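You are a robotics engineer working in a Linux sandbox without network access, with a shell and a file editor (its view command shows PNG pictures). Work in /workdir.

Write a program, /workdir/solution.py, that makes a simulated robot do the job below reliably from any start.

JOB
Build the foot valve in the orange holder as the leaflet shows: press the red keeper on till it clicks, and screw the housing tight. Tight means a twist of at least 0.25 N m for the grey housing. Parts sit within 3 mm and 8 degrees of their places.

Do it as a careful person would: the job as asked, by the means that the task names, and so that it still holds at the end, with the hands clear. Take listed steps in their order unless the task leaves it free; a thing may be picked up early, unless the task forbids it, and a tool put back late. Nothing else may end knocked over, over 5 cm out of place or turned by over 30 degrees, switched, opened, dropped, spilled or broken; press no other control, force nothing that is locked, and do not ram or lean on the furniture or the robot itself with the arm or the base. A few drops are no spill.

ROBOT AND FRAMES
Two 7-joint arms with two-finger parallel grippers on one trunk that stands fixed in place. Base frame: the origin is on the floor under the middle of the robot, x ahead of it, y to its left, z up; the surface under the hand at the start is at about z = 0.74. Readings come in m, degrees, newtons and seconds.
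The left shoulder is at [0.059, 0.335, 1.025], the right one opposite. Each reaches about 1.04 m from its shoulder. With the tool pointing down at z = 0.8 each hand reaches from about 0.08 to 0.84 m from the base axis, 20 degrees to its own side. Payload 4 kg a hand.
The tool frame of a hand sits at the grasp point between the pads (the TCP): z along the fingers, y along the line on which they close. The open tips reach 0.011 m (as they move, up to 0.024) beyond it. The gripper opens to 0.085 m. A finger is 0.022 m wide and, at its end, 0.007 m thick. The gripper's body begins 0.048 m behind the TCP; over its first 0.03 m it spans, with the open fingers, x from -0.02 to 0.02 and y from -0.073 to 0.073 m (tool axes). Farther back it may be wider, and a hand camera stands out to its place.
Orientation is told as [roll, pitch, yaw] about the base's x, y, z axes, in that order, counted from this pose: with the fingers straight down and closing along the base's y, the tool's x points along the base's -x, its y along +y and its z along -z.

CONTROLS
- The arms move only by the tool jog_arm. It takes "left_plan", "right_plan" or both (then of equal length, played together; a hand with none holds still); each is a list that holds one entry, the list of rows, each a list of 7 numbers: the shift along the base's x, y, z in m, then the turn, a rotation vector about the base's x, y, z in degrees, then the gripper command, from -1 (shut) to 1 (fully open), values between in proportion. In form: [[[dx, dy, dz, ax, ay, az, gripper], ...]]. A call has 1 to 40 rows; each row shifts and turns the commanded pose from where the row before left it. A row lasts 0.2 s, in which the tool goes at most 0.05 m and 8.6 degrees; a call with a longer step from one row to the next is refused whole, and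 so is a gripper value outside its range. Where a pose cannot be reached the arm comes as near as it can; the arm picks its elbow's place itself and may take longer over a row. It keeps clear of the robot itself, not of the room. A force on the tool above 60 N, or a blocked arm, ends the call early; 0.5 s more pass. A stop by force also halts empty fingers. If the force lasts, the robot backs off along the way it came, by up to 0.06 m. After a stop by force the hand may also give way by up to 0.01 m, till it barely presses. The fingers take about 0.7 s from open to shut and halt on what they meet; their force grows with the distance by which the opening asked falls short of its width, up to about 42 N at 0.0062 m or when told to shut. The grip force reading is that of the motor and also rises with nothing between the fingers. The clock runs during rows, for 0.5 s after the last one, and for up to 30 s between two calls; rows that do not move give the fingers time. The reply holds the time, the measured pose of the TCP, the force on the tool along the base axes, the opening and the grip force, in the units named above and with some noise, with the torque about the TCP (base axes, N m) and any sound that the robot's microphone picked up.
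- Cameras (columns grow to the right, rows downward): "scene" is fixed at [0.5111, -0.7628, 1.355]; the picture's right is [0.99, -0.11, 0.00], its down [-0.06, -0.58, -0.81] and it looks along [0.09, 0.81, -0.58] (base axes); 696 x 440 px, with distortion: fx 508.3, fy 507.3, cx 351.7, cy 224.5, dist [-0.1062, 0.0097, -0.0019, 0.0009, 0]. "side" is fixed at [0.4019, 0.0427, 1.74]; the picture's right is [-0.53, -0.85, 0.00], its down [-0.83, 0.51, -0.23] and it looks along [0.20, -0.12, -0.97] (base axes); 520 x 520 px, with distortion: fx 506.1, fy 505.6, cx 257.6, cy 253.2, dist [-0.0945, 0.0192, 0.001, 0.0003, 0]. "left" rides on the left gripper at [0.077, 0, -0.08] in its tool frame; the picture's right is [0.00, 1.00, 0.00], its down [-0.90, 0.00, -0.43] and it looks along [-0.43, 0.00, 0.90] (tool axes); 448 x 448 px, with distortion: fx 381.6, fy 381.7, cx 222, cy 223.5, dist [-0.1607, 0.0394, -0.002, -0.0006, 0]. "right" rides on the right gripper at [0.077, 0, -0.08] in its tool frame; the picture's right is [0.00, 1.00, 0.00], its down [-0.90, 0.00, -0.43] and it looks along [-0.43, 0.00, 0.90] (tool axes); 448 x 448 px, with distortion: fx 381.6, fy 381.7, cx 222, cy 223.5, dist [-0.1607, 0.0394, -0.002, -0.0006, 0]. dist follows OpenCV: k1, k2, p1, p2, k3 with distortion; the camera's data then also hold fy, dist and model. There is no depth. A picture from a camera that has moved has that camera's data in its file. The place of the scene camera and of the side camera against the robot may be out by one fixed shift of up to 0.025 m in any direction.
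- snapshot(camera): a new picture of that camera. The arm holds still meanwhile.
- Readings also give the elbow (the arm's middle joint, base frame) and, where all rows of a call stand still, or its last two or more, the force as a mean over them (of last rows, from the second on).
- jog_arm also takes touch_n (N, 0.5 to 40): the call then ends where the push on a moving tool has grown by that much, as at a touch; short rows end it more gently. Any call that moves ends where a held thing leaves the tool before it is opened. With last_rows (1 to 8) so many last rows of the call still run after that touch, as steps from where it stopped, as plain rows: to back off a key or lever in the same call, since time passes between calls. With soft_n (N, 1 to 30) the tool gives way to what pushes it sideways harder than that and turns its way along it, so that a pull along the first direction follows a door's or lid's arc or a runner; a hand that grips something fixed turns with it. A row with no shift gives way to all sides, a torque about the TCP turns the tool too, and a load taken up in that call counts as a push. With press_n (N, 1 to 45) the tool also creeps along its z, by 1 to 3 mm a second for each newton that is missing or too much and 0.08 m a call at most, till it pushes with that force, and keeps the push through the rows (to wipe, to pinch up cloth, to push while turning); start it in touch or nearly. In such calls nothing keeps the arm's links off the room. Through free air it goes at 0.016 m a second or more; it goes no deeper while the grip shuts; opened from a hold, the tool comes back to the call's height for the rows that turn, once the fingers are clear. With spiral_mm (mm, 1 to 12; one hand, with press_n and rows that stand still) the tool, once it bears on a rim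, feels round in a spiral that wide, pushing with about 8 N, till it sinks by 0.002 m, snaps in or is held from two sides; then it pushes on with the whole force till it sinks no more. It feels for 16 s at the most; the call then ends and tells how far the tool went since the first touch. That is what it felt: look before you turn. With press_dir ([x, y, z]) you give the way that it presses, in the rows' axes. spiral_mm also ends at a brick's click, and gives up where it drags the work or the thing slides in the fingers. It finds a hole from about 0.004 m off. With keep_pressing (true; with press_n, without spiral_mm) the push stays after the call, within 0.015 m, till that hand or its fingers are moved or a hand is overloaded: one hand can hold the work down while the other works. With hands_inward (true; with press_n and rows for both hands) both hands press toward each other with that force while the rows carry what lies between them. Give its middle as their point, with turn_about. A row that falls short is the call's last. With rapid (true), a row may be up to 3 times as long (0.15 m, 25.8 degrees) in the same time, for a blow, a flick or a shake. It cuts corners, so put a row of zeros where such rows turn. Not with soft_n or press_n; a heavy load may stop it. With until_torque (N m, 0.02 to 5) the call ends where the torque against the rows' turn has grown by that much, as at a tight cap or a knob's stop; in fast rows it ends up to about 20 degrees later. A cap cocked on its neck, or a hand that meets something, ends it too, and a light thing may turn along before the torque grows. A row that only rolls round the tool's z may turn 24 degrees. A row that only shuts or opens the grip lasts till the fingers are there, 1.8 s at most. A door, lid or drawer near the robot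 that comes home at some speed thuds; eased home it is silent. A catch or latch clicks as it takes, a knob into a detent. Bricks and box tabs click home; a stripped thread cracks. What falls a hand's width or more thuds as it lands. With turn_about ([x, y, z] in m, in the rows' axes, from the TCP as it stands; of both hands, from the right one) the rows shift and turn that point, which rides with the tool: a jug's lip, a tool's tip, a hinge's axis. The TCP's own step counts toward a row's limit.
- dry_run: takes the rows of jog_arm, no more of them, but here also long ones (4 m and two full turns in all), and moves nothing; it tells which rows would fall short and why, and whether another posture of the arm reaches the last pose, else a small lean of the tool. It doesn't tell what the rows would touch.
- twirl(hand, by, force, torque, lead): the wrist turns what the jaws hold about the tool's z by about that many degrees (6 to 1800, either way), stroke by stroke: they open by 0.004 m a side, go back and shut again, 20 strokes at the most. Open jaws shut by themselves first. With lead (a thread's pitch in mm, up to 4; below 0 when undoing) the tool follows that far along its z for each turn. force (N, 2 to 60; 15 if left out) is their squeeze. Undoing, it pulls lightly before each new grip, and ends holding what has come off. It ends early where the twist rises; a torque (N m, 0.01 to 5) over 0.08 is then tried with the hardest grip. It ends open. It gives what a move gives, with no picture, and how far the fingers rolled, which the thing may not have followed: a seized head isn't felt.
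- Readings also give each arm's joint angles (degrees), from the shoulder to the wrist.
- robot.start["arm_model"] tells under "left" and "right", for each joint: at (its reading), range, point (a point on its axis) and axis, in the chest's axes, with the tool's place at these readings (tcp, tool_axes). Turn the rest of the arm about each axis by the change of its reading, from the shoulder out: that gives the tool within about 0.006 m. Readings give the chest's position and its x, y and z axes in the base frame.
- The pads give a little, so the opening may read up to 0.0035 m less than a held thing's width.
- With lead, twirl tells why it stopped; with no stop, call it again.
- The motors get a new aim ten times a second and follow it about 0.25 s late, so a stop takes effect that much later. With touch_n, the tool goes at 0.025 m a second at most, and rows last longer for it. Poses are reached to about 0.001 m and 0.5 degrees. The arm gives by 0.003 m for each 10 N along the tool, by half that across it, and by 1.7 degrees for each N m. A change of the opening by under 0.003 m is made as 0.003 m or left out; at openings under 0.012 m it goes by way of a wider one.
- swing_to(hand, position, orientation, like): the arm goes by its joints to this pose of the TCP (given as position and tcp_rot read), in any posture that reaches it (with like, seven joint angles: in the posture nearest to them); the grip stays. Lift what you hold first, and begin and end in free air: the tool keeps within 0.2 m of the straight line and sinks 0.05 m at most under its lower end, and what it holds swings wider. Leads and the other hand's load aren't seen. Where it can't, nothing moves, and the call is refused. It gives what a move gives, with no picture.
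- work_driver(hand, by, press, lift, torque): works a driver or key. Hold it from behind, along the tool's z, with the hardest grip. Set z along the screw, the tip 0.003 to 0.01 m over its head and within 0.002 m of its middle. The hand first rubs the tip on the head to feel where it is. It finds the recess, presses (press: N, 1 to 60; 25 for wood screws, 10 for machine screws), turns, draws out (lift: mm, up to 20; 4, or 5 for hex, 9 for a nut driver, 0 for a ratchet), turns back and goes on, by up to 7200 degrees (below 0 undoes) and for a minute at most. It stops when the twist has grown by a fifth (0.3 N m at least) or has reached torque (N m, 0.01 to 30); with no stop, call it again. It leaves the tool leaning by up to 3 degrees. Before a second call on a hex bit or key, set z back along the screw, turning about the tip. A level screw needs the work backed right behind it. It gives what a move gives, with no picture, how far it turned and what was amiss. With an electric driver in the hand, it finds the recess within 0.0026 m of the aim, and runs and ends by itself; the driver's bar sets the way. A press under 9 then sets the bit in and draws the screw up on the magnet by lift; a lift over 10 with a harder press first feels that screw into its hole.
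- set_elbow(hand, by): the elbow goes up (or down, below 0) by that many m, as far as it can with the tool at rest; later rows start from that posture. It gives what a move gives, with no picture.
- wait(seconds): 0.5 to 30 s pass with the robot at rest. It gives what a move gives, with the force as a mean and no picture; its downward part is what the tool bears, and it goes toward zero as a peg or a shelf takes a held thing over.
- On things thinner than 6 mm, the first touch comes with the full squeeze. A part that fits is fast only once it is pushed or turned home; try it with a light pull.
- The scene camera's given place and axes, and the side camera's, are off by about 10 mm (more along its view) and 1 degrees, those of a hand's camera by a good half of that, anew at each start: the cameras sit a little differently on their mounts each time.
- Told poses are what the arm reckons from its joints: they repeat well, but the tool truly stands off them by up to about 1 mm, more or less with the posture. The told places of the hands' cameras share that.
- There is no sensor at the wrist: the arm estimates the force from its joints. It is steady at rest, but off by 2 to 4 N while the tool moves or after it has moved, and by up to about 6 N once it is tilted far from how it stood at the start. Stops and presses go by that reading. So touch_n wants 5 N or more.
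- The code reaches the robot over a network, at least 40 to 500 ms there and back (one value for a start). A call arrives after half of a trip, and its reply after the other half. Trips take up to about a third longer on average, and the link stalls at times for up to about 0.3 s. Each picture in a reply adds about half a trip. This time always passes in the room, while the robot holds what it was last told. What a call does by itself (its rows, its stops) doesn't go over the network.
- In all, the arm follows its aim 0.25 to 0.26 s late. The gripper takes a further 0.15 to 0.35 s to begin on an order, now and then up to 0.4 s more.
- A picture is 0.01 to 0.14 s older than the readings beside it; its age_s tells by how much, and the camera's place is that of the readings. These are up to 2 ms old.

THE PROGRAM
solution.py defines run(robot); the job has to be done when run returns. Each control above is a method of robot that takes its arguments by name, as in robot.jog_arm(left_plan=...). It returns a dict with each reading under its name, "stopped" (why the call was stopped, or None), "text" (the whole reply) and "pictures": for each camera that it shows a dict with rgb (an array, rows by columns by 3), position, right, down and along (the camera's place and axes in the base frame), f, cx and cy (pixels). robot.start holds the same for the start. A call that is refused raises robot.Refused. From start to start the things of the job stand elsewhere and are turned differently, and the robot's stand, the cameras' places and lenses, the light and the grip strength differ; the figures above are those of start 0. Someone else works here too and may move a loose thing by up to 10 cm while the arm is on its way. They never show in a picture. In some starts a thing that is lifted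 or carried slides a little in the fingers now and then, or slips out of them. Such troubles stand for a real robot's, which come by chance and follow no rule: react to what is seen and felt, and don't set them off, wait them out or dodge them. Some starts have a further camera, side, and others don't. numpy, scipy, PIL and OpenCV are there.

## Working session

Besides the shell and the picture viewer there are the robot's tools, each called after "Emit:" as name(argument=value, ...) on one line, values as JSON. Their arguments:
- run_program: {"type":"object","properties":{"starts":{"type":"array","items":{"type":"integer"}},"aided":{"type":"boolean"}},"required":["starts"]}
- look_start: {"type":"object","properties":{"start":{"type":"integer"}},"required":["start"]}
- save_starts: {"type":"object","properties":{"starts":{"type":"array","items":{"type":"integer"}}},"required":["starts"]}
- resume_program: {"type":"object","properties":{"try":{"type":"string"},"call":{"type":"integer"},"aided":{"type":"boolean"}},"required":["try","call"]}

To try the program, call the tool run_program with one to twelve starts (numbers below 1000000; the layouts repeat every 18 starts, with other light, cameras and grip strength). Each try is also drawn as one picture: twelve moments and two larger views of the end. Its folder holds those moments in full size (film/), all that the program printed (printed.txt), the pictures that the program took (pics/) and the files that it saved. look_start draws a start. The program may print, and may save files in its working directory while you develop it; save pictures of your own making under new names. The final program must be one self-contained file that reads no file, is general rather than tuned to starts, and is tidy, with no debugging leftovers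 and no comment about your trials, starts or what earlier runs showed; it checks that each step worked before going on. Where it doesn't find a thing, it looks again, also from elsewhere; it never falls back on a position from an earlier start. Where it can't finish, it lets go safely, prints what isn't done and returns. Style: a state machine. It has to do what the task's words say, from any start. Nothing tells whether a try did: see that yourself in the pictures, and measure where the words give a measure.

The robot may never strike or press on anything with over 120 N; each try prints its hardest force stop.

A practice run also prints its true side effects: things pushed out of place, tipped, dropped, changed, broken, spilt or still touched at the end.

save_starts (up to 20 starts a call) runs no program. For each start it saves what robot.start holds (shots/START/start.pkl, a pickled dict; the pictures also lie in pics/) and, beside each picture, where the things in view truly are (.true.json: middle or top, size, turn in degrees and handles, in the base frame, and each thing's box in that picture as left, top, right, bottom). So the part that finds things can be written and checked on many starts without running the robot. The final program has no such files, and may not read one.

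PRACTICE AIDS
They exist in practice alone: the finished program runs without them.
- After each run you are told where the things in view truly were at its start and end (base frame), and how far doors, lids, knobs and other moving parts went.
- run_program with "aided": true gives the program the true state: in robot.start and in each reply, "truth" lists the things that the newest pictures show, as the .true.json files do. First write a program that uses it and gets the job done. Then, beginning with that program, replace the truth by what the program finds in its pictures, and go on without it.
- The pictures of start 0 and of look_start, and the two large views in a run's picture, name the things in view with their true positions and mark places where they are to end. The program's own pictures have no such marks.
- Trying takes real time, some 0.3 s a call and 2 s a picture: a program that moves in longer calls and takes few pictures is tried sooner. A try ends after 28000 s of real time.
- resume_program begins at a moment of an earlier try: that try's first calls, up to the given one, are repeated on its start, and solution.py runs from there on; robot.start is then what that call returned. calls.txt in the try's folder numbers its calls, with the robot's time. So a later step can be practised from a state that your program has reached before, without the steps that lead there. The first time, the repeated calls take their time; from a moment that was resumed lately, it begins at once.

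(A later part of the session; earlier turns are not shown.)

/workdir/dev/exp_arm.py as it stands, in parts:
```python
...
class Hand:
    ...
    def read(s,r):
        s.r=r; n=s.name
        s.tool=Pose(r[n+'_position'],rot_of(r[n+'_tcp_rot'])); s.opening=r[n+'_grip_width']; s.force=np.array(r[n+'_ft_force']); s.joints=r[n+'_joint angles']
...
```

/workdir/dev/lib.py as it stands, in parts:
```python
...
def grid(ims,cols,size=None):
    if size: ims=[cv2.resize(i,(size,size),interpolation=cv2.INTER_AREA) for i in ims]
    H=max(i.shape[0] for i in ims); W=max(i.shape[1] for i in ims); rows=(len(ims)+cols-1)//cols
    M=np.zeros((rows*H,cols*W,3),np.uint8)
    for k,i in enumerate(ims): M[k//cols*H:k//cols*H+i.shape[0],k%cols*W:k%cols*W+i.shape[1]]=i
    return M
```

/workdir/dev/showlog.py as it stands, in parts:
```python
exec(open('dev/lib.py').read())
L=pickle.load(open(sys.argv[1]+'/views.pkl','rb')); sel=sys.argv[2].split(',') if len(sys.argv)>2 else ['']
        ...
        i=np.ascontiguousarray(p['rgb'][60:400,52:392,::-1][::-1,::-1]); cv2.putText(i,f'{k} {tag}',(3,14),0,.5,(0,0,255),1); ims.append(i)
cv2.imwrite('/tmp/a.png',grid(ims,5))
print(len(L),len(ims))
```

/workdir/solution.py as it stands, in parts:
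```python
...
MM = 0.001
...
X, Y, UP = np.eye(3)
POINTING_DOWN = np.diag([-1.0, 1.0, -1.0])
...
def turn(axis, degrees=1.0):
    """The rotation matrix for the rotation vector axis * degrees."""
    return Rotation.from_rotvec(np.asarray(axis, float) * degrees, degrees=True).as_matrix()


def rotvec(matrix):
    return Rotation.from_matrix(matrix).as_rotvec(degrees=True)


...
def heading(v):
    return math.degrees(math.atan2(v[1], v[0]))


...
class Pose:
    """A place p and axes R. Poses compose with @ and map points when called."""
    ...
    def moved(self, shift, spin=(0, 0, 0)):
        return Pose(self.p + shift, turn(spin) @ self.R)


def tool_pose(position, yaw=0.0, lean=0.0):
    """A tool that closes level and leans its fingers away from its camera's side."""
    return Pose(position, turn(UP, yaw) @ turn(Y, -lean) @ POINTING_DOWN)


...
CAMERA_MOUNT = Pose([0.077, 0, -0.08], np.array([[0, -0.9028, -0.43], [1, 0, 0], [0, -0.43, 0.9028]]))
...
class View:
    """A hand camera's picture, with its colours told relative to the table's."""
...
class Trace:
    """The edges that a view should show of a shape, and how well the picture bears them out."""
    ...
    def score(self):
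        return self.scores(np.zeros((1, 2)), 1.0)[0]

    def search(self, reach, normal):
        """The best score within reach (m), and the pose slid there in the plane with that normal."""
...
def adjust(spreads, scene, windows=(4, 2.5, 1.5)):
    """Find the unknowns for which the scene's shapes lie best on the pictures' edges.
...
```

View /workdir/start0/pics/000_scene.png

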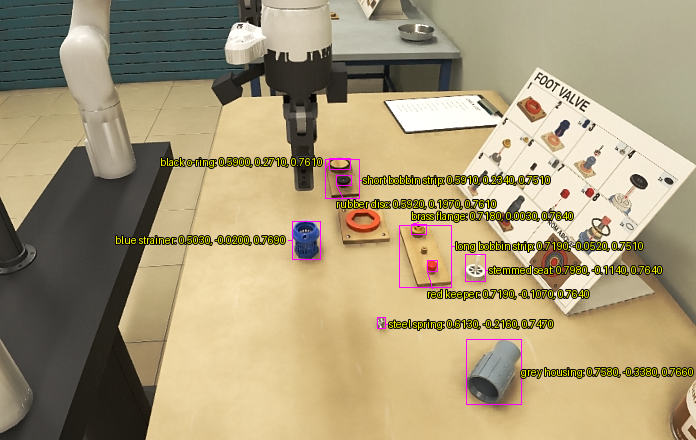

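```bash
cd /workdir; ls runs/007_start3 runs/007_start3/pics | head -60; cat runs/007_start3/printed.txt; cat shots/3/pics/*side*.true.json | head -80; ls shots/3 shots/3/pics
```

```text
runs/007_start3:
calls.txt
film
film.png
pics
printed.txt
solution.py
views.pkl

runs/007_start3/pics:
213_left.json
213_left.png
217_side.json
217_side.png
223_left.json
223_left.png
226_side.json
226_side.png
233_left.json
233_left.png
236_side.json
236_side.png
243_left.json
243_left.png
246_side.json
246_side.png
252_left.json
252_left.png
255_side.json
255_side.png
260_left.json
260_left.png
263_side.json
263_side.png
272_left.json
272_left.png
273_side.json
273_side.png
274_side.json
274_side.png
286_left.json
286_left.png
287_side.json
287_side.png
288_side.json
288_side.png
300_left.json
300_left.png
301_side.json
301_side.png
302_side.json
302_side.png
   grip 0 -> 0.0 26.5
   >> stopped in row 8 (right hand): the force on the tool changed by as much as was asked; the commanded pose now lies on the row's line, as far along as the tool got {'stopped in row 8 (right hand)': "the force on the tool changed by as much as was asked; the commanded pose now lies on the row's line, as far along as the tool got"}
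   >> None {'heard': 'snap'}
   settle [ 0.4 -0.1 -0.1] [-0.1  0.1  0.1]
   settle [ 0.4 -0.2  0.3] [-0.1  0.1  0.1]
   settle [0.  0.  0.3] [-0.1  0.1 -0.4]
tipz 0.003 [697.  287.7 783.1] F [-0.1  0.9 -1.7] T [-0.21, -0.45, -0.07] w 0.0656
   grip 0.05 -> 0.0496 0.1
   grip 0.046 -> 0.0461 0.4
   grip 0.042 -> 0.042 1.4
   grip 0.062 -> 0.0621 0.0
   TRUE black o-ring [0.698, 0.288, 0.761] -92.0 0 [0.759, 0.762]
   settle [-0.1 -0.1 -0.6] [-0.2  0.2  0. ]
   settle [-0.4 -0.3 -0.6] [ 0.2 -0.2  0. ]
   settle [0.7 0.6 0.8] [-0.2  0.2  0. ]
tipz 0.002 [697.7 288.3 782.6] F [ 0.  -2.1 -1.4] T [0.33, -0.22, 0.09] w 0.0621
   grip 0.05 -> 0.05 0.1
   grip 0.046 -> 0.0464 0.3
   grip 0.042 -> 0.0423 1.2
   grip 0.062 -> 0.0624 0.0
   TRUE black o-ring [0.698, 0.289, 0.761] -92.0 0 [0.759, 0.762]
   settle [-0.5  0.3  0.5] [0. 0. 0.]
   settle [ 0.3 -0.7 -0.4] [0.  0.1 0. ]
   settle [0.4 0.9 0.7] [0. 0. 0.]
tipz 0.001 [697.4 288.6 781.5] F [-1.7  0.6 -1.7] T [-0.18, -0.61, 0.02] w 0.0624
   grip 0.05 -> 0.0503 0.1
   grip 0.046 -> 0.0485 5.3
   grip 0.042 -> 0.0485 18.0
   grip 0.062 -> 0.0615 0.0
   TRUE black o-ring [0.698, 0.288, 0.761] -91.0 0 [0.759, 0.762]
   settle [-0.1  0.5 -0.1] [0. 0. 0.]
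   settle [ 0.6 -0.6 -0.1] [0. 0. 0.]
   settle [-0.1  0.7  0.1] [0. 0. 0.]
tipz 0.0 [696.9 288.4 779.9] F [-1.  -0.2 -0.1] T [-0.26, -0.42, 0.06] w 0.0615
   grip 0.05 -> 0.0496 0.2
   grip 0.046 -> 0.0485 7.8
   grip 0.042 -> 0.0485 18.6
   grip 0.062 -> 0.0615 0.0
   TRUE black o-ring [0.698, 0.287, 0.761] -91.0 0 [0.759, 0.762]
   settle [0.3 0.2 0. ] [0. 0. 0.]
   settle [ 0.2  0.2 -0.1] [0. 0. 0.]
   settle [0.3 0.2 0. ] [0. 0. 0.]
tipz -0.001 [697.3 287.9 778.8] F [-2.1  0.  -1.5] T [-0.22, -0.54, 0.08] w 0.0615
   grip 0.05 -> 0.0496 0.0
   grip 0.046 -> 0.0485 7.7
   grip 0.042 -> 0.0485 19.1
   grip 0.062 -> 0.0615 0.0
   TRUE black o-ring [0.698, 0.287, 0.761] -91.0 0 [0.759, 0.762]
   settle [ 0.1 -0.1  0.2] [0. 0. 0.]
tipz -0.006 [697.1 287.6 774. ] F [-1.   1.6 -0.2] T [-0.29, -0.33, 0.1] w 0.0615
   grip 0.05 -> 0.0496 0.1
   grip 0.046 -> 0.0485 7.7
   grip 0.042 -> 0.0485 18.6
   grip 0.062 -> 0.0624 0.1
   TRUE black o-ring [0.698, 0.287, 0.761] -91.0 0 [0.759, 0.762]
   settle [ 0.6 -0.1 -0.3] [0. 0. 0.]
   settle [-0.3  0.9 -0.1] [0. 0. 0.]
   settle [-0.1 -0.8 -0.3] [0. 0. 0.]
tipz 0.0005 [696.9 286.9 780. ] F [-1.3  0.7 -1.9] T [-0.2, -0.44, 0.19] w 0.0624
   grip 0.046 -> 0.0485 4.3
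   >> stopped in row 2 (left hand): the held thing left the tool; the commanded pose is now the measured one {'stopped in row 2 (left hand)': 'the held thing left the tool; the commanded pose is now the measured one'}
up [697.3 286.7 783.6] F [ 0.6  2.3 -0.7] T [-0.31, -0.15, -0.06] w 0.0464
up [697.  286.8 785.7] F [ 0.5 -0.1 -0.6] T [0.0, -0.2, 0.0] w 0.0464
up [697.2 286.8 788.1] F [-0.2 -0.1  0.6] T [-0.28, -0.17, -0.02] w 0.0464
up [697.2 286.8 790. ] F [-0.4 -0.4 -0.8] T [-0.15, -0.29, -0.07] w 0.0464
   TRUE black o-ring [0.699, 0.288, 0.761] -89.0 0 [0.759, 0.762]
   TRUE short bobbin strip [0.696, 0.25, 0.751] -93.0 0 [0.74, 0.762]
   grip 0.062 -> 0.0624 0.0
   settle [0.3 0.5 0.1] [ 0.2 -0.1  0. ]
   settle [-0.7 -0.3  0. ] [-0.2  0.3  0. ]
   settle [0.4 0.1 0.4] [-0.2 -0.1 -0. ]
tipz 0.0005 [697.4 287.8 780.7] F [-0.1  1.7 -0.7] T [-0.44, -0.17, -0.04] w 0.0624
   grip 0.048 -> 0.0485 0.0
up [697.7 288.  782.7] F [ 0.4  0.4 -0.6] T [-0.23, -0.18, 0.11] w 0.0485
up [697.7 288.  784.7] F [ 0.4  0.8 -0.5] T [-0.36, -0.05, -0.12] w 0.0485
up [697.5 287.8 787. ] F [-1.3  0.3  0.8] T [-0.34, -0.33, -0.03] w 0.0485
up [697.4 288.1 788.7] F [ 0.9  0.  -1.4] T [-0.27, 0.1, -0.05] w 0.0485
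   TRUE black o-ring [0.702, 0.295, 0.761] -93.0 23 [0.747, 0.775]
   TRUE short bobbin strip [0.696, 0.25, 0.751] -93.0 0 [0.74, 0.762]
   grip 0.062 -> 0.0624 0.2
   settle [-0.1 -0.7  0.1] [-0.2 -0.1 -0. ]
   settle [-0.1  0.9  0.3] [ 0.5 -0.1  0. ]
   settle [0.1 0.1 0.1] [-0.2 -0.1  0.1]
tipz -0.002 [697.1 287.8 777.9] F [ 0.   1.7 -0.8] T [-0.45, -0.17, -0.06] w 0.0624
   grip 0.049 -> 0.0496 0.1
up [697.2 287.4 780.3] F [-0.1  0.5 -1.5] T [-0.16, -0.4, 0.16] w 0.0496
up [697.2 287.4 782.1] F [0.4 0.2 0.6] T [-0.23, -0.23, 0.05] w 0.0496
up [696.9 287.3 784.2] F [ 0.6  1.3 -0.5] T [-0.39, -0.07, -0.01] w 0.0496
up [697.1 287.7 786.3] F [ 0.7  0.3 -0.2] T [-0.11, -0.1, 0.06] w 0.0496
   TRUE black o-ring [0.701, 0.296, 0.76] -94.0 24 [0.746, 0.773]
   TRUE short bobbin strip [0.696, 0.25, 0.751] -93.0 0 [0.74, 0.762]
   grip 0.062 -> 0.0624 0.0
{"time_s": 0.0, "things": [{"name": "blue strainer", "centre": [0.586, 0.196, 0.769], "size": [0.049, 0.049, 0.058], "yaw": -28.0, "tilt": 0, "foot_top_z": [0.74, 0.798], "box": [140, 295, 169, 322]}, {"name": "stemmed seat", "centre": [0.503, -0.214, 0.764], "size": [0.033, 0.033, 0.048], "yaw": 127.0, "tilt": 0, "foot_top_z": [0.74, 0.788], "box": [332, 203, 349, 220]}, {"name": "rubber disc", "centre": [0.694, 0.212, 0.761], "size": [0.031, 0.031, 0.005], "yaw": -93.0, "tilt": 0, "foot_top_z": [0.759, 0.764], "box": [108, 265, 124, 281]}, {"name": "brass flange", "centre": [0.65, -0.085, 0.764], "size": [0.027, 0.027, 0.01], "yaw": -127.0, "tilt": 0, "foot_top_z": [0.759, 0.769], "box": [239, 189, 252, 203]}, {"name": "steel spring", "centre": [0.615, -0.278, 0.747], "size": [0.012, 0.012, 0.015], "yaw": 53.0, "tilt": 0, "foot_top_z": [0.74, 0.755], "box": [323, 149, 330, 157]}, {"name": "black o-ring", "centre": [0.698, 0.287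, 0.761], "size": [0.048, 0.048, 0.004], "yaw": -93.0, "tilt": 0, "foot_top_z": [0.759, 0.762], "box": [72, 284, 98, 309]}, {"name": "red keeper", "centre": [0.584, -0.173, 0.764], "size": [0.017, 0.017, 0.01], "yaw": -127.0, "tilt": 0, "foot_top_z": [0.759, 0.769], "box": [295, 188, 305, 197]}, {"name": "grey housing", "centre": [0.442, -0.075, 0.766], "size": [0.051, 0.051, 0.085], "yaw": -173.0, "tilt": 90, "foot_top_z": [0.74, 0.791], "box": [286, 252, 333, 299]}, {"name": "long bobbin strip", "centre": [0.617, -0.129, 0.751], "size": [0.165, 0.06, 0.022], "yaw": -127.0, "tilt": 0, "foot_top_z": [0.74, 0.762], "box": [232, 181, 314, 214]}, {"name": "short bobbin strip", "centre": [0.696, 0.25, 0.751], "size": [0.15, 0.06, 0.022], "yaw": -93.0, "tilt": 0, "foot_top_z": [0.74, 0.762], "box": [64, 251, 142, 320]}, {"name": "foot valve leaflet", "centre": [0.86, 0.003, 0.873], "size": [0.42, 0.193, 0.265], "yaw": -92.0, "tilt": 0, "foot_top_z": [0.74, 1.005], "box": [-13, -6, 257, 247]}]}shots/3:
pics
start.pkl

shots/3/pics:
000_left.json
000_left.png
000_left.true.json
000_right.json
000_right.png
000_right.true.json
000_scene.json
000_scene.png
000_scene.true.json
000_side.json
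000_side.png
000_side.true.json
```

```bash
cd /workdir; cat > /tmp/v.py <<'E'
exec(open('dev/lib.py').read())
L=pickle.load(open('runs/007_start3/views.pkl','rb'))
ims=[]
for k in (0,3,5,6,7,8):
    tag,h,p,tp,tR,w,mp,mR=L[k]
    i=np.ascontiguousarray(p['rgb'][100:380,72:372,::-1][::-1,::-1]); i=cv2.resize(i,None,fx=2,fy=2,interpolation=cv2.INTER_CUBIC); cv2.putText(i,f'{k} {tag} w{w}',(3,14),0,.5,(0,0,255),1); ims.append(i)
cv2.imwrite('/tmp/a.png',grid(ims,3))
E
python3 /tmp/v.py
```

```text
(no output)
```

View /tmp/a.png

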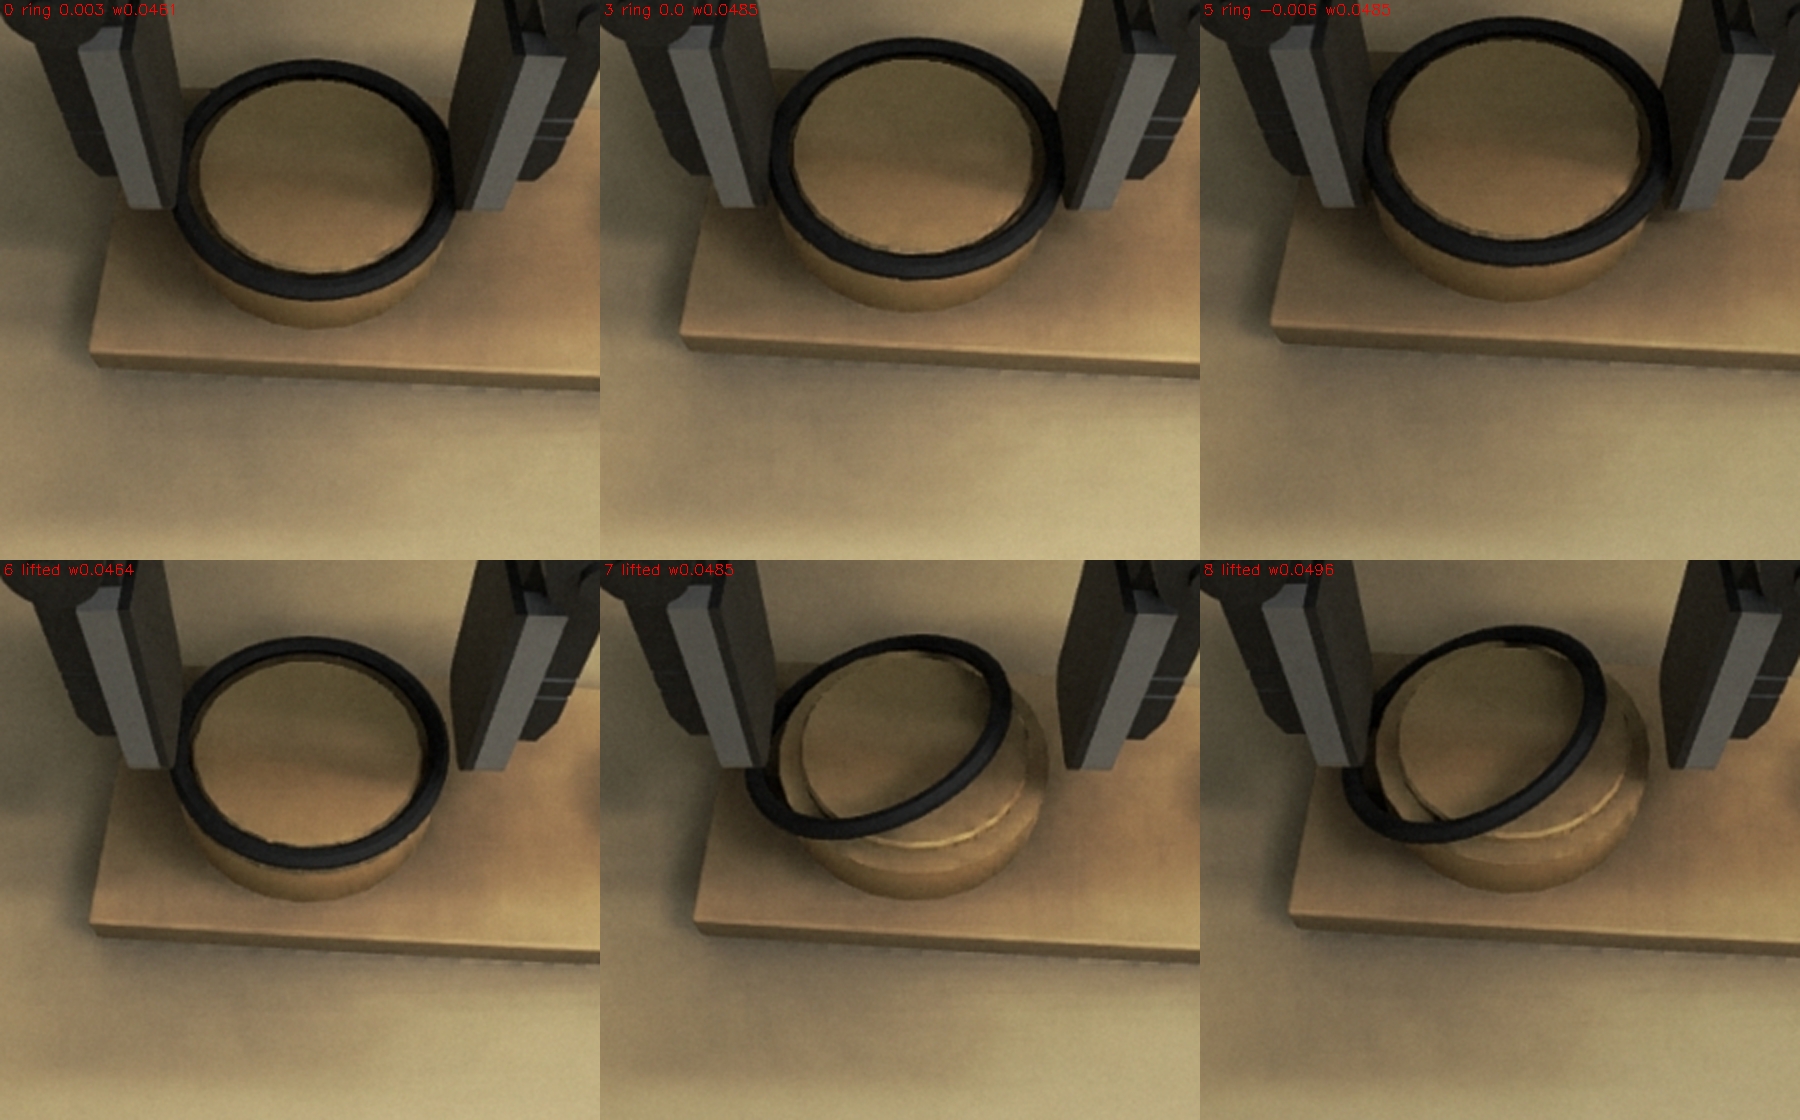

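```bash
cd /workdir; cat dev/e2.py; cat runs/006_start3/printed.txt; tail -30 runs/005_start3/printed.txt; tail -40 runs/006_start3/calls.txt | cut -c1-220
```

```text
def run(robot):
    L,R=hands(robot); S=Pose([.5677,.05,.75])
    # positioning scatter with exact bookkeeping
    R.asked=0.0; R.grip(0)
    p0=R.tool.p.copy(); acc=np.zeros(3); rng=np.random.default_rng(0)
    for k in range(10):
        d=rng.normal(size=3)*(0.0004 if k%2 else 0.004); acc+=d
        R.jog([[*d,0,0,0]]+[[0]*6]*(k%3)); print('scatter',d*1e3,(R.tool.p-p0-acc)*1e3)
    for k in range(3): R.jog([[0]*6]); print('still',(R.tool.p-p0-acc)*1e3)
    R.move(tool_pose([.568,.0503,.856+.024+.008])); R.state('above')
    R.jog([[0,0,-.002,0,0,0]]*8,touch_n=6); R.state('touch'); R.look('touch keeper')
    for n in (15,25,35,45):
        r=R.jog([[0]*6]*8,press_n=n); R.state(f'press {n}'); print(r['text'][:300] if 'click' in r['text'] else '')
        if 'click' in r['text']: print(r['text']); break
    R.move(R.tool.moved(UP*.06)); R.look('after press'); truth(R,'keeper'); park(R)
    for w in (0.085,0.05,0.0):
        R.grip(w); R.move(tool_pose([.45,-.33,.74+fingertip(w)+.006])); R.state('near')
        R.jog([[0,0,-.001,0,0,0]]*14,touch_n=6); R.state('table'); print('  tip',R.tool.p[2]-.74,fingertip(w)); R.look('table'); R.jog([[0,0,.02,0,0,0]])
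    park(R)
    for tipz,ask in ((-0.004,0.046),(-0.004,0.043),(-0.004,0.0)):
        held=pick(L,O_RING,'black',Pose([.698,.287,.759]),0.0496,tipz,ask=ask,tag='oring')
        v=L.look('lifted ring'); inhand(v,O_RING,'black',held,np.array([0,0,.017]))
        if Trace(v,O_RING,'black',v.tool@held).score()>.4: break
    held=hover(L,O_RING,'black',held,np.array([0,0,.017]),.8495,STRAINER,'blue',S,0.01,tag='hover oring')
    lower(L,held,0.801); L.look('low'); leave(L,0.05); truth(L,'ring'); park(L)
   grip 0 -> 0.0 26.5
scatter [ 0.5  -0.53  2.56] [ 0.4  -0.27 -0.06]
scatter [ 0.04 -0.21  0.14] [ 0.26 -0.16 -0.41]
scatter [ 5.22  3.79 -2.81] [-0.06 -0.25 -0.79]
scatter [-0.51 -0.25  0.02] [ 0.45  0.   -0.41]
scatter [-9.3  -0.88 -4.98] [-0.15 -1.22  0.08]
scatter [-0.29 -0.22 -0.13] [ 0.04 -0.9  -0.3 ]
scatter [ 1.65  4.17 -0.51] [-0.31 -0.67 -0.78]
scatter [ 0.55 -0.27  0.14] [ 0.35  0.09 -0.12]
scatter [ 3.61  0.38 -2.97] [ 0.33 -0.58 -0.15]
scatter [-0.37 -0.18  0.09] [ 0.7  -0.4  -0.04]
still [ 0.7  -0.4  -0.14]
still [ 0.7  -0.5  -0.14]
still [ 0.7  -0.4  -0.14]
above [567.3  50.7 888.2] F [ 4.   1.  -0.8] T [-0.09, 0.51, -0.05] w 0.0
   >> stopped in row 8 (right hand): the force on the tool changed by as much as was asked; the commanded pose now lies on the row's line, as far along as the tool got {'stopped in row 8 (right hand)': "the force on the tool changed by as much as was asked; the commanded pose now lies on the row's line, as far along as the tool got"}
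touch [567.8  50.5 879. ] F [1.  1.4 0.1] T [-0.33, -0.08, -0.11] w 0.0
press 15 [568.   50.9 878.5] F [-0.5 -1.2 15.4] T [-0.29, 0.14, -0.09] w 0.0

   >> None {'heard': 'snap'}
press 25 [568.4  50.9 877.9] F [-1.8 -3.1 24.2] T [-0.26, 0.21, -0.08] w 0.0

press 35 [569.4  51.7 877.8] F [-3.6 -4.4 34.9] T [-0.37, 0.32, -0.12] w 0.0

press 45 [569.7  52.  877.8] F [-4.9 -5.8 45.2] T [-0.41, 0.47, -0.15] w 0.0

   TRUE red keeper [0.567, 0.05, 0.85] -126.0 0 [0.845, 0.855]
   grip 0.085 -> 0.0852 0.0
near [ 450.1 -329.2  756.9] F [-0.2  0.9 -0.6] T [0.05, 0.0, -0.18] w 0.0852
   >> stopped in row 11 (right hand): the force on the tool changed by as much as was asked; the commanded pose now lies on the row's line, as far along as the tool got {'stopped in row 11 (right hand)': "the force on the tool changed by as much as was asked; the commanded pose now lies on the row's line, as far along as the tool got"}
table [ 450.5 -329.5  750.6] F [1.1 1.6 0.9] T [-0.18, 0.13, -0.03] w 0.0852
  tip 0.010600000000000054 0.011014202253363622
   grip 0.05 -> 0.0503 0.1
near [ 450.7 -329.9  767.1] F [1.4 1.2 0.7] T [-0.28, 0.17, 0.01] w 0.0503
   >> stopped in row 11 (right hand): the force on the tool changed by as much as was asked; the commanded pose now lies on the row's line, as far along as the tool got {'stopped in row 11 (right hand)': "the force on the tool changed by as much as was asked; the commanded pose now lies on the row's line, as far along as the tool got"}
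table [ 450.  -330.7  760.7] F [ 2.3  2.1 -0.5] T [-0.32, 0.3, -0.05] w 0.0503
  tip 0.02070000000000005 0.021092513345194082
   grip 0.0 -> 0.0 27.0
near [ 449.4 -330.1  770.7] F [ 2.3  1.6 -0.9] T [-0.2, 0.28, 0.19] w 0.0
   >> stopped in row 10 (right hand): the force on the tool changed by as much as was asked; the commanded pose now lies on the row's line, as far along as the tool got {'stopped in row 10 (right hand)': "the force on the tool changed by as much as was asked; the commanded pose now lies on the row's line, as far along as the tool got"}
table [ 449.9 -330.3  763.7] F [ 1.7  1.4 -0.2] T [-0.16, 0.15, 0.1] w 0.0
  tip 0.023700000000000054 0.02423635208501674
   loc oring [696.89 287.58 759.  ] -0.0 1.18
   settle [-0.29  0.32  0.34] [-0.1  0.2  0.1]
   settle [ 0.11 -0.68  0.04] [-0.1  0.2  0.1]
   settle [-0.09 -0.18 -0.06] [ 0.2 -0.2 -0.4]
   loc oring [696.26 287.76 759.  ] 0.0 0.96
   grip 0.046 -> 0.0488 7.8
   >> stopped in row 4 (left hand): the held thing left the tool; the commanded pose is now the measured one {'stopped in row 4 (left hand)': 'the held thing left the tool; the commanded pose is now the measured one'}
lifted [696.9 287.5 950. ] F [ 0.8  0.8 -0.6] T [-0.2, -0.04, 0.11] w 0.0456
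   inhand [ 1.12  0.44 -0.82 -0.07 -0.69  0.13] 0.14
   loc oring [696.98 288.02 759.  ] -0.0 1.18
   settle [-0.58 -0.52  0.54] [ 0.2 -0.3 -0.3]
   settle [ 0.12  0.38 -0.56] [-0.1  0.1  0.2]
   settle [0.42 0.68 1.04] [-0.1  0.  -0.3]
   loc oring [696.92 288.31 759.  ] -0.0 0.94
   grip 0.043 -> 0.0485 16.0
   >> stopped in row 4 (left hand): the held thing left the tool; the commanded pose is now the measured one {'stopped in row 4 (left hand)': 'the held thing left the tool; the commanded pose is now the measured one'}
lifted [696.9 287.8 950.6] F [-0.3  1.2 -2.1] T [-0.29, -0.45, 0.11] w 0.0428
   inhand [ 1.01  0.28  0.07 -0.15 -0.57  0.04] 0.1
   loc oring [696.8  288.43 759.  ] 0.0 1.14
   settle [ 0.3  -0.23 -0.86] [-0.1  0.2  0.2]
   settle [ 0.6  -0.03  1.04] [ 0.1 -0.1 -0.1]
   settle [-0.4  -0.53 -0.16] [ 0.1 -0.  -0.1]
   loc oring [696.78 288.88 759.  ] 0.0 0.91
   grip 0.0 -> 0.0485 32.6
   >> stopped in row 4 (left hand): the held thing left the tool; the commanded pose is now the measured one {'stopped in row 4 (left hand)': 'the held thing left the tool; the commanded pose is now the measured one'}
lifted [696.7 288.1 950.5] F [ 0.4  2.2 -0.9] T [-0.42, -0.18, 0.05] w 0.0
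   inhand [ 0.19 -0.04 -0.03  0.01  0.01  0.  ] 0.05
   settle [1.18 0.53 1.4 ] [ 0.2 -0.   0.1]
   settle [1.08 0.43 1.4 ] [ 0.2 -0.1  0.1]
   settle [0.48 0.03 1.8 ] [-0.2 -0.2  0.2]
   inhand [ 0.26  0.    0.07  0.   -0.34 -0.  ] 0.11
   target [568.01  50.25 749.85] [ 0.31  0.25 -0.15 -0.  ] off [ -0.03  -0.27 111.37]
   settle [0.01 0.19 1.53] [-0.2  -0.24  0.1 ]
   settle [0.21 0.09 1.43] [-0.3  -0.04 -0.3 ]
   settle [ 0.31 -0.51  1.43] [ 0.4   0.06 -0.2 ]
   inhand [-0.22 -0.02 -0.   -0.02  0.   -0.  ] 0.12
   target [568.16  50.1  749.62] [ 0.14 -0.15 -0.23 -0.  ] off [  0.37  -0.26 111.31]
   settle [ 0.27 -0.16  0.  ] [-0.  -0.1  0. ]
   settle [ 0.27 -0.16  0.  ] [-0.  -0.1  0. ]
   settle [ 0.07 -0.06  0.  ] [-0.2 -0.2  0. ]
   >> stopped in row 3 (left hand): the force on the tool changed by as much as was asked; the commanded pose now lies on the row's line, as far along as the tool got {'stopped in row 3 (left hand)': "the force on the tool changed by as much as was asked; the commanded pose now lies on the row's line, as far along as the tool got"}
lowered [568.1  49.9 878.6] F [-0.9  1.3  1.3] T [-0.35, -0.26, 0.07] w 0.0
   part at [568.29  50.01 861.23]
   grip 0.062 -> 0.0621 0.1
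   TRUE steel spring [0.567, 0.05, 0.836] 49.0 0 [0.829, 0.844]
   TRUE black o-ring [0.698, 0.287, 0.761] -91.0 0 [0.759, 0.762]
push [568.4  50.8 868.7] F [-0.1 -0.6 14. ] T [-0.12, 0.05, 0.12] w 0.0177
push [568.4  50.9 868.7] F [-0.4 -0.9 15.3] T [-0.12, 0.06, 0.13] w 0.0177
back [568.4  50.9 868.8] F [1.2 0.5 8.4] T [-0.09, 0.02, 0.12] w 0.0177
   grip 0.03 -> 0.0296 0.1
   TRUE red keeper [0.569, 0.051, 0.851] -125.0 0 [0.846, 0.856]
   loc oring [696.88 287.55 759.  ] -0.0 1.22
   settle [ 0.82 -0.75  0.24] [-0.1  0.1  0.1]
   settle [-0.98  0.05  0.24] [-0.1  0.1  0.1]
   settle [ 0.92 -0.15 -0.86] [-0.1  0.1 -0.4]
   loc oring [696.84 287.8  759.  ] -0.0 1.0
   grip 0.046 -> 0.0488 8.1
   >> stopped in row 4 (left hand): the held thing left the tool; the commanded pose is now the measured one {'stopped in row 4 (left hand)': 'the held thing left the tool; the commanded pose is now the measured one'}
lifted [696.9 287.2 950.3] F [ 0.1  1.4 -2.1] T [-0.44, -0.07, -0.13] w 0.0456
   settle [0.25 0.74 0.5 ] [ 0. -0.  0.]
   settle [-0.65 -0.56 -0.7 ] [ 0. -0.  0.]
   settle [0.05 0.44 0.5 ] [-0.1 -0.  -0. ]
   inhand [ 0.35  0.03 -0.22  0.02 -0.7   0.02] 0.09
   target [568.3   50.5  749.64] [ 0.61 -0.09 -0.36 -0.  ] off [ -0.9    0.53 110.57]
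   settle [ 0.58 -0.63  0.23] [-0.02  0.   -0.  ]
   settle [ 0.08 -0.03  0.03] [-0.02  0.   -0.  ]
   inhand [ 0.33  0.04 -0.38 -0.02 -0.01  0.03] 0.1
   target [568.81  50.5  749.41] [ 0.51 -0.   -0.23 -0.  ] off [ -0.76  -0.   110.5 ]
   settle [-0.16  0.8   0.1 ] [0. 0. 0.]
   settle [ 0.34 -0.   -0.2 ] [0. 0. 0.]
   settle [-0.26 -0.8  -0.1 ] [0. 0. 0.]
lowered [570.5  49.3 817.5] F [-0.1 -0.6  0.3] T [-0.02, -0.35, 0.02] w 0.0456
   part at [568.85  49.4  799.41]
   grip 0.062 -> 0.0615 0.1
   TRUE steel spring [0.568, 0.05, 0.836] 51.0 0 [0.829, 0.844]
   TRUE black o-ring [0.698, 0.287, 0.761] -93.0 0 [0.759, 0.762]
220 263.0 s snapshot
221 265.1 s jog_arm
222 265.1 s snapshot
223 266.4 s jog_arm
224 267.4 s jog_arm
225 268.3 s jog_arm
226 268.4 s snapshot
227 270.2 s jog_arm
228 271.3 s jog_arm
229 272.9 s jog_arm
230 272.9 s snapshot
231 275.0 s jog_arm
232 275.1 s snapshot
233 276.3 s jog_arm
234 277.3 s jog_arm
235 278.2 s jog_arm
236 278.3 s snapshot
237 280.5 s jog_arm
238 281.8 s jog_arm
239 283.3 s jog_arm
240 283.4 s snapshot
241 285.6 s jog_arm
242 286.8 s jog_arm
243 287.8 s jog_arm
244 288.7 s jog_arm
245 288.8 s snapshot
246 289.9 s jog_arm
247 290.9 s jog_arm
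248 291.8 s jog_arm
249 291.9 s snapshot
250 293.0 s jog_arm
251 294.0 s jog_arm
252 294.9 s jog_arm
253 296.1 s jog_arm
254 296.1 s snapshot
255 298.4 s jog_arm
256 299.8 s jog_arm
257 299.8 s snapshot
258 299.9 s snapshot
259 302.6 s jog_arm
```

```bash
cd /workdir; cat > dev/exp_arm.py <<'E'
import pickle
np.set_printoptions(precision=2,suppress=True,linewidth=160)
def rot_of(rpy): return Rotation.from_euler('xyz',rpy,degrees=True).as_matrix()@POINTING_DOWN
LOG=[]
class Hand:
    def __init__(s,robot,name):
        s.robot,s.name,s.mount=robot,name,CAMERA_MOUNT; s.read(robot.start); s.asked=min(.085,s.opening); s.aim=s.tool; s.n=1
    def read(s,r):
        s.r=r; n=s.name
        s.tool=Pose(r[n+'_position'],rot_of(r[n+'_tcp_rot'])); s.opening=r[n+'_grip_width']; s.force=np.array(r[n+'_ft_force']); s.joints=r[n+'_joint angles']
    def rows(s,a,b,step=0.04,astep=8):
        d=b.p-a.p; w=rotvec(b.R@a.R.T); n=max(1,math.ceil(np.linalg.norm(d)/step),math.ceil(np.linalg.norm(w)/astep))
        return [[*(d/n),*(w/n)]]*n
    def jog(s,rows,**kw):
        g=min(1,s.asked/0.085*2-1)
        for i in range(0,len(rows),40):
            r=s.robot.jog_arm(**{s.name+'_plan':[[[float(v) for v in row]+[g] for row in rows[i:i+40]]]},**kw); s.read(r)
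            for row in rows[i:i+40]: s.aim=s.aim.moved(np.array(row[:3]),row[3:6])
            extra={k:v for k,v in r.items() if not(k.startswith(('left','right','chest','stopped')) or k in('text','pictures','truth','time'))}
            if r['stopped'] or extra: print('   >>',r['stopped'],extra)
            if r['stopped'] or 'press_n' in kw or 'soft_n' in kw: s.aim=s.tool; s.n=1
            elif np.any(rows) and not kw:
                s.n+=1; k=max(.15,1/s.n); s.aim=s.aim.moved(k*(s.tool.p-s.aim.p),k*rotvec(s.tool.R@s.aim.R.T))
            if r['stopped']: break
        return r
    def move(s,*poses,step=0.04,**kw):
        rows=[]; a=s.aim
        for b in poses: rows+=s.rows(a,b,step); a=b
        return s.jog(rows+[[0]*6],**kw)
    def settle(s,pose,tol=(.4,.4,.6)):
        for _ in range(6):
            s.move(pose)
            e=(s.tool.p-pose.p)*1e3; a=rotvec(s.tool.R@pose.R.T); print('   settle',e,a)
            if (abs(e)<tol).all(): break
    def grip(s,w):
        s.asked=w; s.jog([[0]*6]*3); print('   grip',w,'->',s.opening,s.r[s.name+'_finger_force'],'z',s.tool.p[2]*1e3,'F',s.force)
    def look(s,tag=''):
        p=s.robot.snapshot(camera=s.name)['pictures'][s.name]
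        LOG.append((tag,s.name,p,s.tool.p,s.tool.R,s.opening,s.mount.p,s.mount.R)); pickle.dump(LOG,open('views.pkl','wb'))
        return View(p,s.tool,s.opening,s.mount)
    def vantage(s,target,dist,yaw=0,lean=0):
        t=tool_pose(target,yaw,lean); c=t@CAMERA_MOUNT
        return t.moved(target-dist*c.axis-c.p)
    def state(s,tag): print(tag,s.tool.p*1e3,'F',s.force,'T',s.r[s.name+'_wrist_torque'],'w',s.opening,s.r[s.name+'_finger_force'])
def truth(h,*names):
    for t in h.robot.snapshot(camera='side').get('truth',[]):
        if any(name in t['name'] for name in names): print('   TRUE',t['name'],t['centre'],t['yaw'],t['tilt'],t['foot_top_z'])
def locate(h,shape,col,pose,reach=0.008,yaw=False,tag='',z=0.01,cover=()):
    v=h.look(tag); s,pose=Trace(v,shape,col,pose,cover).search(reach,UP)
    x=adjust([3,3,z,5 if yaw else .01],lambda x:[(v,v.mount,shape,col,pose.moved(x[:3]*MM,UP*x[3]),cover)])
    pose=pose.moved(x[:3]*MM,UP*x[3]); print('   loc',tag,pose.p*1e3,round(heading(pose.R[:,0]),1),round(Trace(v,shape,col,pose,cover).score(),2)); return pose
def inhand(v,shape,col,held,G):
    def f(x): return Pose(G+x[:3]*MM,turn(x[3:6]))@Pose(-G)@held
    x=adjust([2,.4,1,1,3,2],lambda x:[(v,v.mount,shape,col,v.tool@f(x),())])
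    print('   inhand',x,round(Trace(v,shape,col,v.tool@f(x)).score(),2)); return f(x)
def hands(robot):
    L,R=Hand(robot,'left'),Hand(robot,'right')
    L.mount=CAMERA_MOUNT.moved(np.array([.9,2.7,-.2])*MM,[.22,-.69,-.64]); R.mount=CAMERA_MOUNT.moved(np.array([-1.5,-1.8,7])*MM,[-.03,-.3,-.19])
    return L,R
def park(h): h.move(tool_pose([*h.tool.p[:2],0.97]),tool_pose([0.45,0.33 if h.name=='left' else -0.33,1.0]))
E
cat > dev/e4.py <<'E'
def run(robot):
    L,R=hands(robot); S=Pose([.5677,.05,.75])
    R.grip(0); R.move(tool_pose([.568,.0503,.856+.024+.008])); R.jog([[0,0,-.002,0,0,0]]*8,touch_n=6); R.jog([[0]*6]*8,press_n=28); R.move(R.tool.moved(UP*.06)); park(R)
    L.asked=.060
    L.move(tool_pose([.697,.2877,.95]),tool_pose([.697,.2877,.82]))
    z=.7805
    for k in range(6):
        L.settle(tool_pose([.697,.2877,z]),(.6,.6,.25)); L.grip(.044)
        if L.opening<.047: break
        L.grip(.056); z=L.tool.p[2]+.0005
    L.look('ring gripped')
    for k in range(3): L.move(L.aim.moved(UP*.003)); L.state('up')
    L.look('lifted'); truth(L,'o-ring','short')
    L.move(L.aim.moved(UP*.05)); L.look('lifted 2'); truth(L,'o-ring','short')
    for w in (.040,.034,.026,.040,.044,.047):
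        L.grip(w); L.look(f'squeeze {w}')
    truth(L,'o-ring','short')
E
cat dev/p[0-3]*.py dev/exp_arm.py dev/e4.py > solution.py
```

```text
(no output)
```

Emit:
resume_program(try="005_start3", call=169, aided=true)

```text
start 3: the program ran to its end; ended at 236 s after 36 calls; force stops 0; side effects: none; picture: runs/008_start3/film.png
truly, at the start (base frame, m): blue strainer middle [0.586, 0.196, 0.769], turned -28.0 degrees; stemmed seat middle [0.503, -0.214, 0.764], turned 127.0 degrees; rubber disc middle [0.694, 0.212, 0.761], turned -93.0 degrees; brass flange middle [0.65, -0.085, 0.764], turned -127.0 degrees; steel spring middle [0.615, -0.278, 0.747], turned 53.0 degrees; black o-ring middle [0.698, 0.287, 0.761], turned -93.0 degrees; red keeper middle [0.584, -0.173, 0.764], turned -127.0 degrees; grey housing middle [0.442, -0.075, 0.766], turned -173.0 degrees; long bobbin strip middle [0.617, -0.129, 0.751], turned -127.0 degrees; short bobbin strip middle [0.696, 0.25, 0.751], turned -93.0 degrees; foot valve leaflet middle [0.86, 0.003, 0.873], turned -92.0 degrees
truly, at the end (base frame, m): blue strainer middle [0.568, 0.05, 0.779], turned -30.0 degrees; stemmed seat middle [0.568, 0.05, 0.826], turned 123.0 degrees; rubber disc middle [0.569, 0.05, 0.816], turned -95.0 degrees; brass flange middle [0.569, 0.05, 0.824], turned -127.0 degrees; steel spring middle [0.568, 0.05, 0.836], turned 52.0 degrees; black o-ring middle [0.698, 0.289, 0.761], turned -92.0 degrees; red keeper middle [0.568, 0.05, 0.85], turned -126.0 degrees; grey housing middle [0.442, -0.075, 0.766], turned -173.0 degrees; short bobbin strip middle [0.696, 0.25, 0.751], turned -93.0 degrees; foot valve leaflet middle [0.86, 0.003, 0.873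], turned -92.0 degrees; long bobbin strip middle [0.616, -0.129, 0.751], turned -127.0 degrees; clipboard middle [0.878, 0.58, 0.749], turned -84.0 degrees
   grip 0 -> 0.0 26.5 z 922.6 F [ 2.9  0.9 -0.9]
   >> stopped in row 8 (right hand): the force on the tool changed by as much as was asked; the commanded pose now lies on the row's line, as far along as the tool got {}
   >> None {'heard': 'snap'}
   settle [ 0.   0.  -0.5] [-0.2  0.1  0.1]
   settle [ 0.1 -0.2  0.2] [-0.1 -0.   0.1]
   grip 0.044 -> 0.0488 14.9 z 780.6999999999999 F [ 1.6 -0.2  0.6]
   grip 0.056 -> 0.0559 0.1 z 780.8000000000001 F [ 1.6 -0.2  0.6]
   settle [ 0.1 -0.2  0.4] [-0.2 -0.   0.1]
   settle [ 0.1 -0.2  0.2] [-0.1 -0.   0.1]
   grip 0.044 -> 0.0444 1.1 z 784.2 F [-0.9 -0.7  2.8]
up [697.2 287.6 784.1] F [-0.9  0.8 -0.1] T [-0.27, -0.39, 0.09] w 0.0444 0.3
up [697.1 287.6 787.4] F [-0.2  1.  -0.1] T [-0.14, -0.1, -0.03] w 0.044 0.1
up [697.2 287.5 790.1] F [-1.1 -0.4 -3. ] T [0.08, -0.33, 0.08] w 0.044 0.0
   TRUE black o-ring [0.698, 0.289, 0.761] -92.0 0 [0.759, 0.762]
   TRUE short bobbin strip [0.696, 0.25, 0.751] -93.0 0 [0.74, 0.762]
   TRUE black o-ring [0.698, 0.289, 0.761] -92.0 0 [0.759, 0.762]
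   TRUE short bobbin strip [0.696, 0.25, 0.751] -93.0 0 [0.74, 0.762]
   grip 0.04 -> 0.0399 0.1 z 840.6 F [0.2 0.7 0.3]
   grip 0.034 -> 0.034 0.1 z 840.6 F [0.2 0.7 0.3]
   grip 0.026 -> 0.0264 0.1 z 840.6 F [0.2 0.6 0.3]
   grip 0.04 -> 0.0399 0.1 z 840.6 F [0.2 0.7 0.4]
   grip 0.044 -> 0.044 0.0 z 840.6 F [0.3 0.7 0.4]
   grip 0.047 -> 0.0473 0.1 z 840.6 F [0.3 0.8 0.5]
   TRUE black o-ring [0.698, 0.289, 0.761] -92.0 0 [0.759, 0.762]
   TRUE short bobbin strip [0.696, 0.25, 0.751] -93.0 0 [0.74, 0.762]
```

```bash
cd /workdir; cat > dev/e4.py <<'E'
def run(robot):
    L,R=hands(robot); S=Pose([.5677,.05,.75])
    park(R)
    L.asked=.060
    L.move(tool_pose([.697,.2877,.95]),tool_pose([.697,.2877,.82]))
    for z,yaw,ask in ((.774,0,0.0),(.774,90,0.0),(.7785,90,.046)):
        L.move(tool_pose([.697,.288,.80],yaw))
        L.settle(tool_pose([.697,.288,z],yaw),(.6,.6,.4)); L.grip(ask)
        for k in range(4):
            L.move(L.aim.moved(UP*.0025),step=.001); L.state('up'); truth(L,'o-ring','short'); L.look(f'{z} {yaw} up{k}')
        if L.opening>.047:
            L.move(L.aim.moved(-UP*.01),step=.002)
        L.grip(.06)
E
cat dev/p[0-3]*.py dev/exp_arm.py dev/e4.py > solution.py
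```

```text
(no output)
```

Emit:
resume_program(try="005_start3", call=169, aided=true)

```text
start 3: the program ran to its end; ended at 249 s after 55 calls; force stops 0; side effects: none; picture: runs/009_start3/film.png
truly, at the start (base frame, m): blue strainer middle [0.586, 0.196, 0.769], turned -28.0 degrees; stemmed seat middle [0.503, -0.214, 0.764], turned 127.0 degrees; rubber disc middle [0.694, 0.212, 0.761], turned -93.0 degrees; brass flange middle [0.65, -0.085, 0.764], turned -127.0 degrees; steel spring middle [0.615, -0.278, 0.747], turned 53.0 degrees; black o-ring middle [0.698, 0.287, 0.761], turned -93.0 degrees; red keeper middle [0.584, -0.173, 0.764], turned -127.0 degrees; grey housing middle [0.442, -0.075, 0.766], turned -173.0 degrees; long bobbin strip middle [0.617, -0.129, 0.751], turned -127.0 degrees; short bobbin strip middle [0.696, 0.25, 0.751], turned -93.0 degrees; foot valve leaflet middle [0.86, 0.003, 0.873], turned -92.0 degrees
truly, at the end (base frame, m): blue strainer middle [0.568, 0.05, 0.779], turned -30.0 degrees; stemmed seat middle [0.569, 0.051, 0.826], turned 123.0 degrees; rubber disc middle [0.57, 0.051, 0.816], turned -95.0 degrees; brass flange middle [0.57, 0.051, 0.824], turned -127.0 degrees; steel spring middle [0.568, 0.051, 0.836], turned 52.0 degrees; black o-ring middle [0.699, 0.309, 0.754], turned -79.0 degrees; red keeper middle [0.569, 0.051, 0.851], turned -125.0 degrees; grey housing middle [0.442, -0.075, 0.766], turned -173.0 degrees; short bobbin strip middle [0.697, 0.241, 0.751], turned -90.0 degrees; foot valve leaflet middle [0.86, 0.003, 0.873], turned -92.0 degrees; clipboard middle [0.878, 0.58, 0.749], turned -84.0 degrees; long bobbin strip middle [0.616, -0.129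, 0.751], turned -127.0 degrees
  1.2  0.3] T [-0.3, -0.54, 0.08] w 0.0065 32.1
   TRUE black o-ring [0.699, 0.308, 0.758] -82.0 30 [0.744, 0.773]
   TRUE short bobbin strip [0.698, 0.241, 0.751] -90.0 0 [0.74, 0.762]
   grip 0.06 -> 0.0604 0.0 z 787.9000000000001 F [-1.9  1.2  0.2]
   settle [0.2 0.2 0.1] [ 0.2 -0.  -0.1]
   grip 0.0 -> 0.0461 32.7 z 774.0 F [-0.6  0.2 -0.6]
up [697.2 288.2 776.3] F [ 0.   0.3 -3.5] T [-0.18, -0.14, -0.08] w 0.0461 32.8
   TRUE black o-ring [0.698, 0.308, 0.757] -80.0 30 [0.742, 0.772]
   TRUE short bobbin strip [0.697, 0.241, 0.753] -90.0 0 [0.742, 0.764]
up [697.  288.3 779. ] F [-0.7 -1.1 -3.2] T [0.13, -0.33, -0.08] w 0.0461 32.4
   TRUE black o-ring [0.698, 0.308, 0.76] -80.0 30 [0.744, 0.775]
   TRUE short bobbin strip [0.697, 0.241, 0.756] -90.0 0 [0.745, 0.767]
up [697.2 288.2 781.6] F [ 0.2  1.3 -0.8] T [-0.24, -0.21, -0.02] w 0.0461 32.7
   TRUE black o-ring [0.698, 0.308, 0.762] -80.0 30 [0.747, 0.777]
   TRUE short bobbin strip [0.697, 0.24, 0.758] -90.0 0 [0.748, 0.769]
up [696.8 288.1 783.7] F [ 0.7  1.7 -0.8] T [-0.22, -0.2, 0.07] w 0.0461 32.3
   TRUE black o-ring [0.697, 0.308, 0.764] -80.0 30 [0.749, 0.779]
   TRUE short bobbin strip [0.697, 0.241, 0.76] -90.0 0 [0.749, 0.771]
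   grip 0.06 -> 0.0604 0.1 z 783.4 F [-1.9 -0.1 -0.8]
   settle [ 0.6 -0.4 -0.8] [ 0.   0.  -0.1]
   settle [ 0.7 -0.3 -0.4] [ 0.   0.  -0.1]
   settle [ 0.6 -0.3 -0.5] [ 0.   0.  -0.1]
   settle [-0.3  0.4  0.7] [ 0.   0.  -0.1]
   settle [-0.3  0.4  0.5] [ 0.   0.  -0.1]
   settle [-0.2  0.4  0.6] [ 0.   0.  -0.1]
   grip 0.046 -> 0.0464 0.0 z 778.1 F [-0.2  1.1 -0.5]
up [697.3 287.8 780.8] F [-1.6  1.3 -1.5] T [-0.3, -0.35, 0.0] w 0.0464 0.0
   TRUE black o-ring [0.699, 0.309, 0.754] -79.0 31 [0.739, 0.77]
   TRUE short bobbin strip [0.697, 0.241, 0.751] -90.0 0 [0.74, 0.762]
up [696.7 287.7 782.8] F [ 0.1  0.8 -0.3] T [-0.21, -0.27, -0.07] w 0.0464 0.0
   TRUE black o-ring [0.699, 0.309, 0.754] -79.0 31 [0.739, 0.77]
   TRUE short bobbin strip [0.697, 0.241, 0.751] -90.0 0 [0.74, 0.762]
up [697.5 288.  786.1] F [-0.6  0.7 -1.4] T [-0.16, -0.37, 0.08] w 0.0464 0.1
   TRUE black o-ring [0.699, 0.309, 0.754] -79.0 31 [0.739, 0.77]
   TRUE short bobbin strip [0.697, 0.241, 0.751] -90.0 0 [0.74, 0.762]
up [697. 288. 788.] F [ 0.6  2.3 -0.4] T [-0.34, -0.05, 0.09] w 0.0464 0.1
   TRUE black o-ring [0.699, 0.309, 0.754] -79.0 31 [0.739, 0.77]
   TRUE short bobbin strip [0.697, 0.241, 0.751] -90.0 0 [0.74, 0.762]
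   grip 0.06 -> 0.0604 0.0 z 788.0 F [ 0.6  2.4 -0.5]
```

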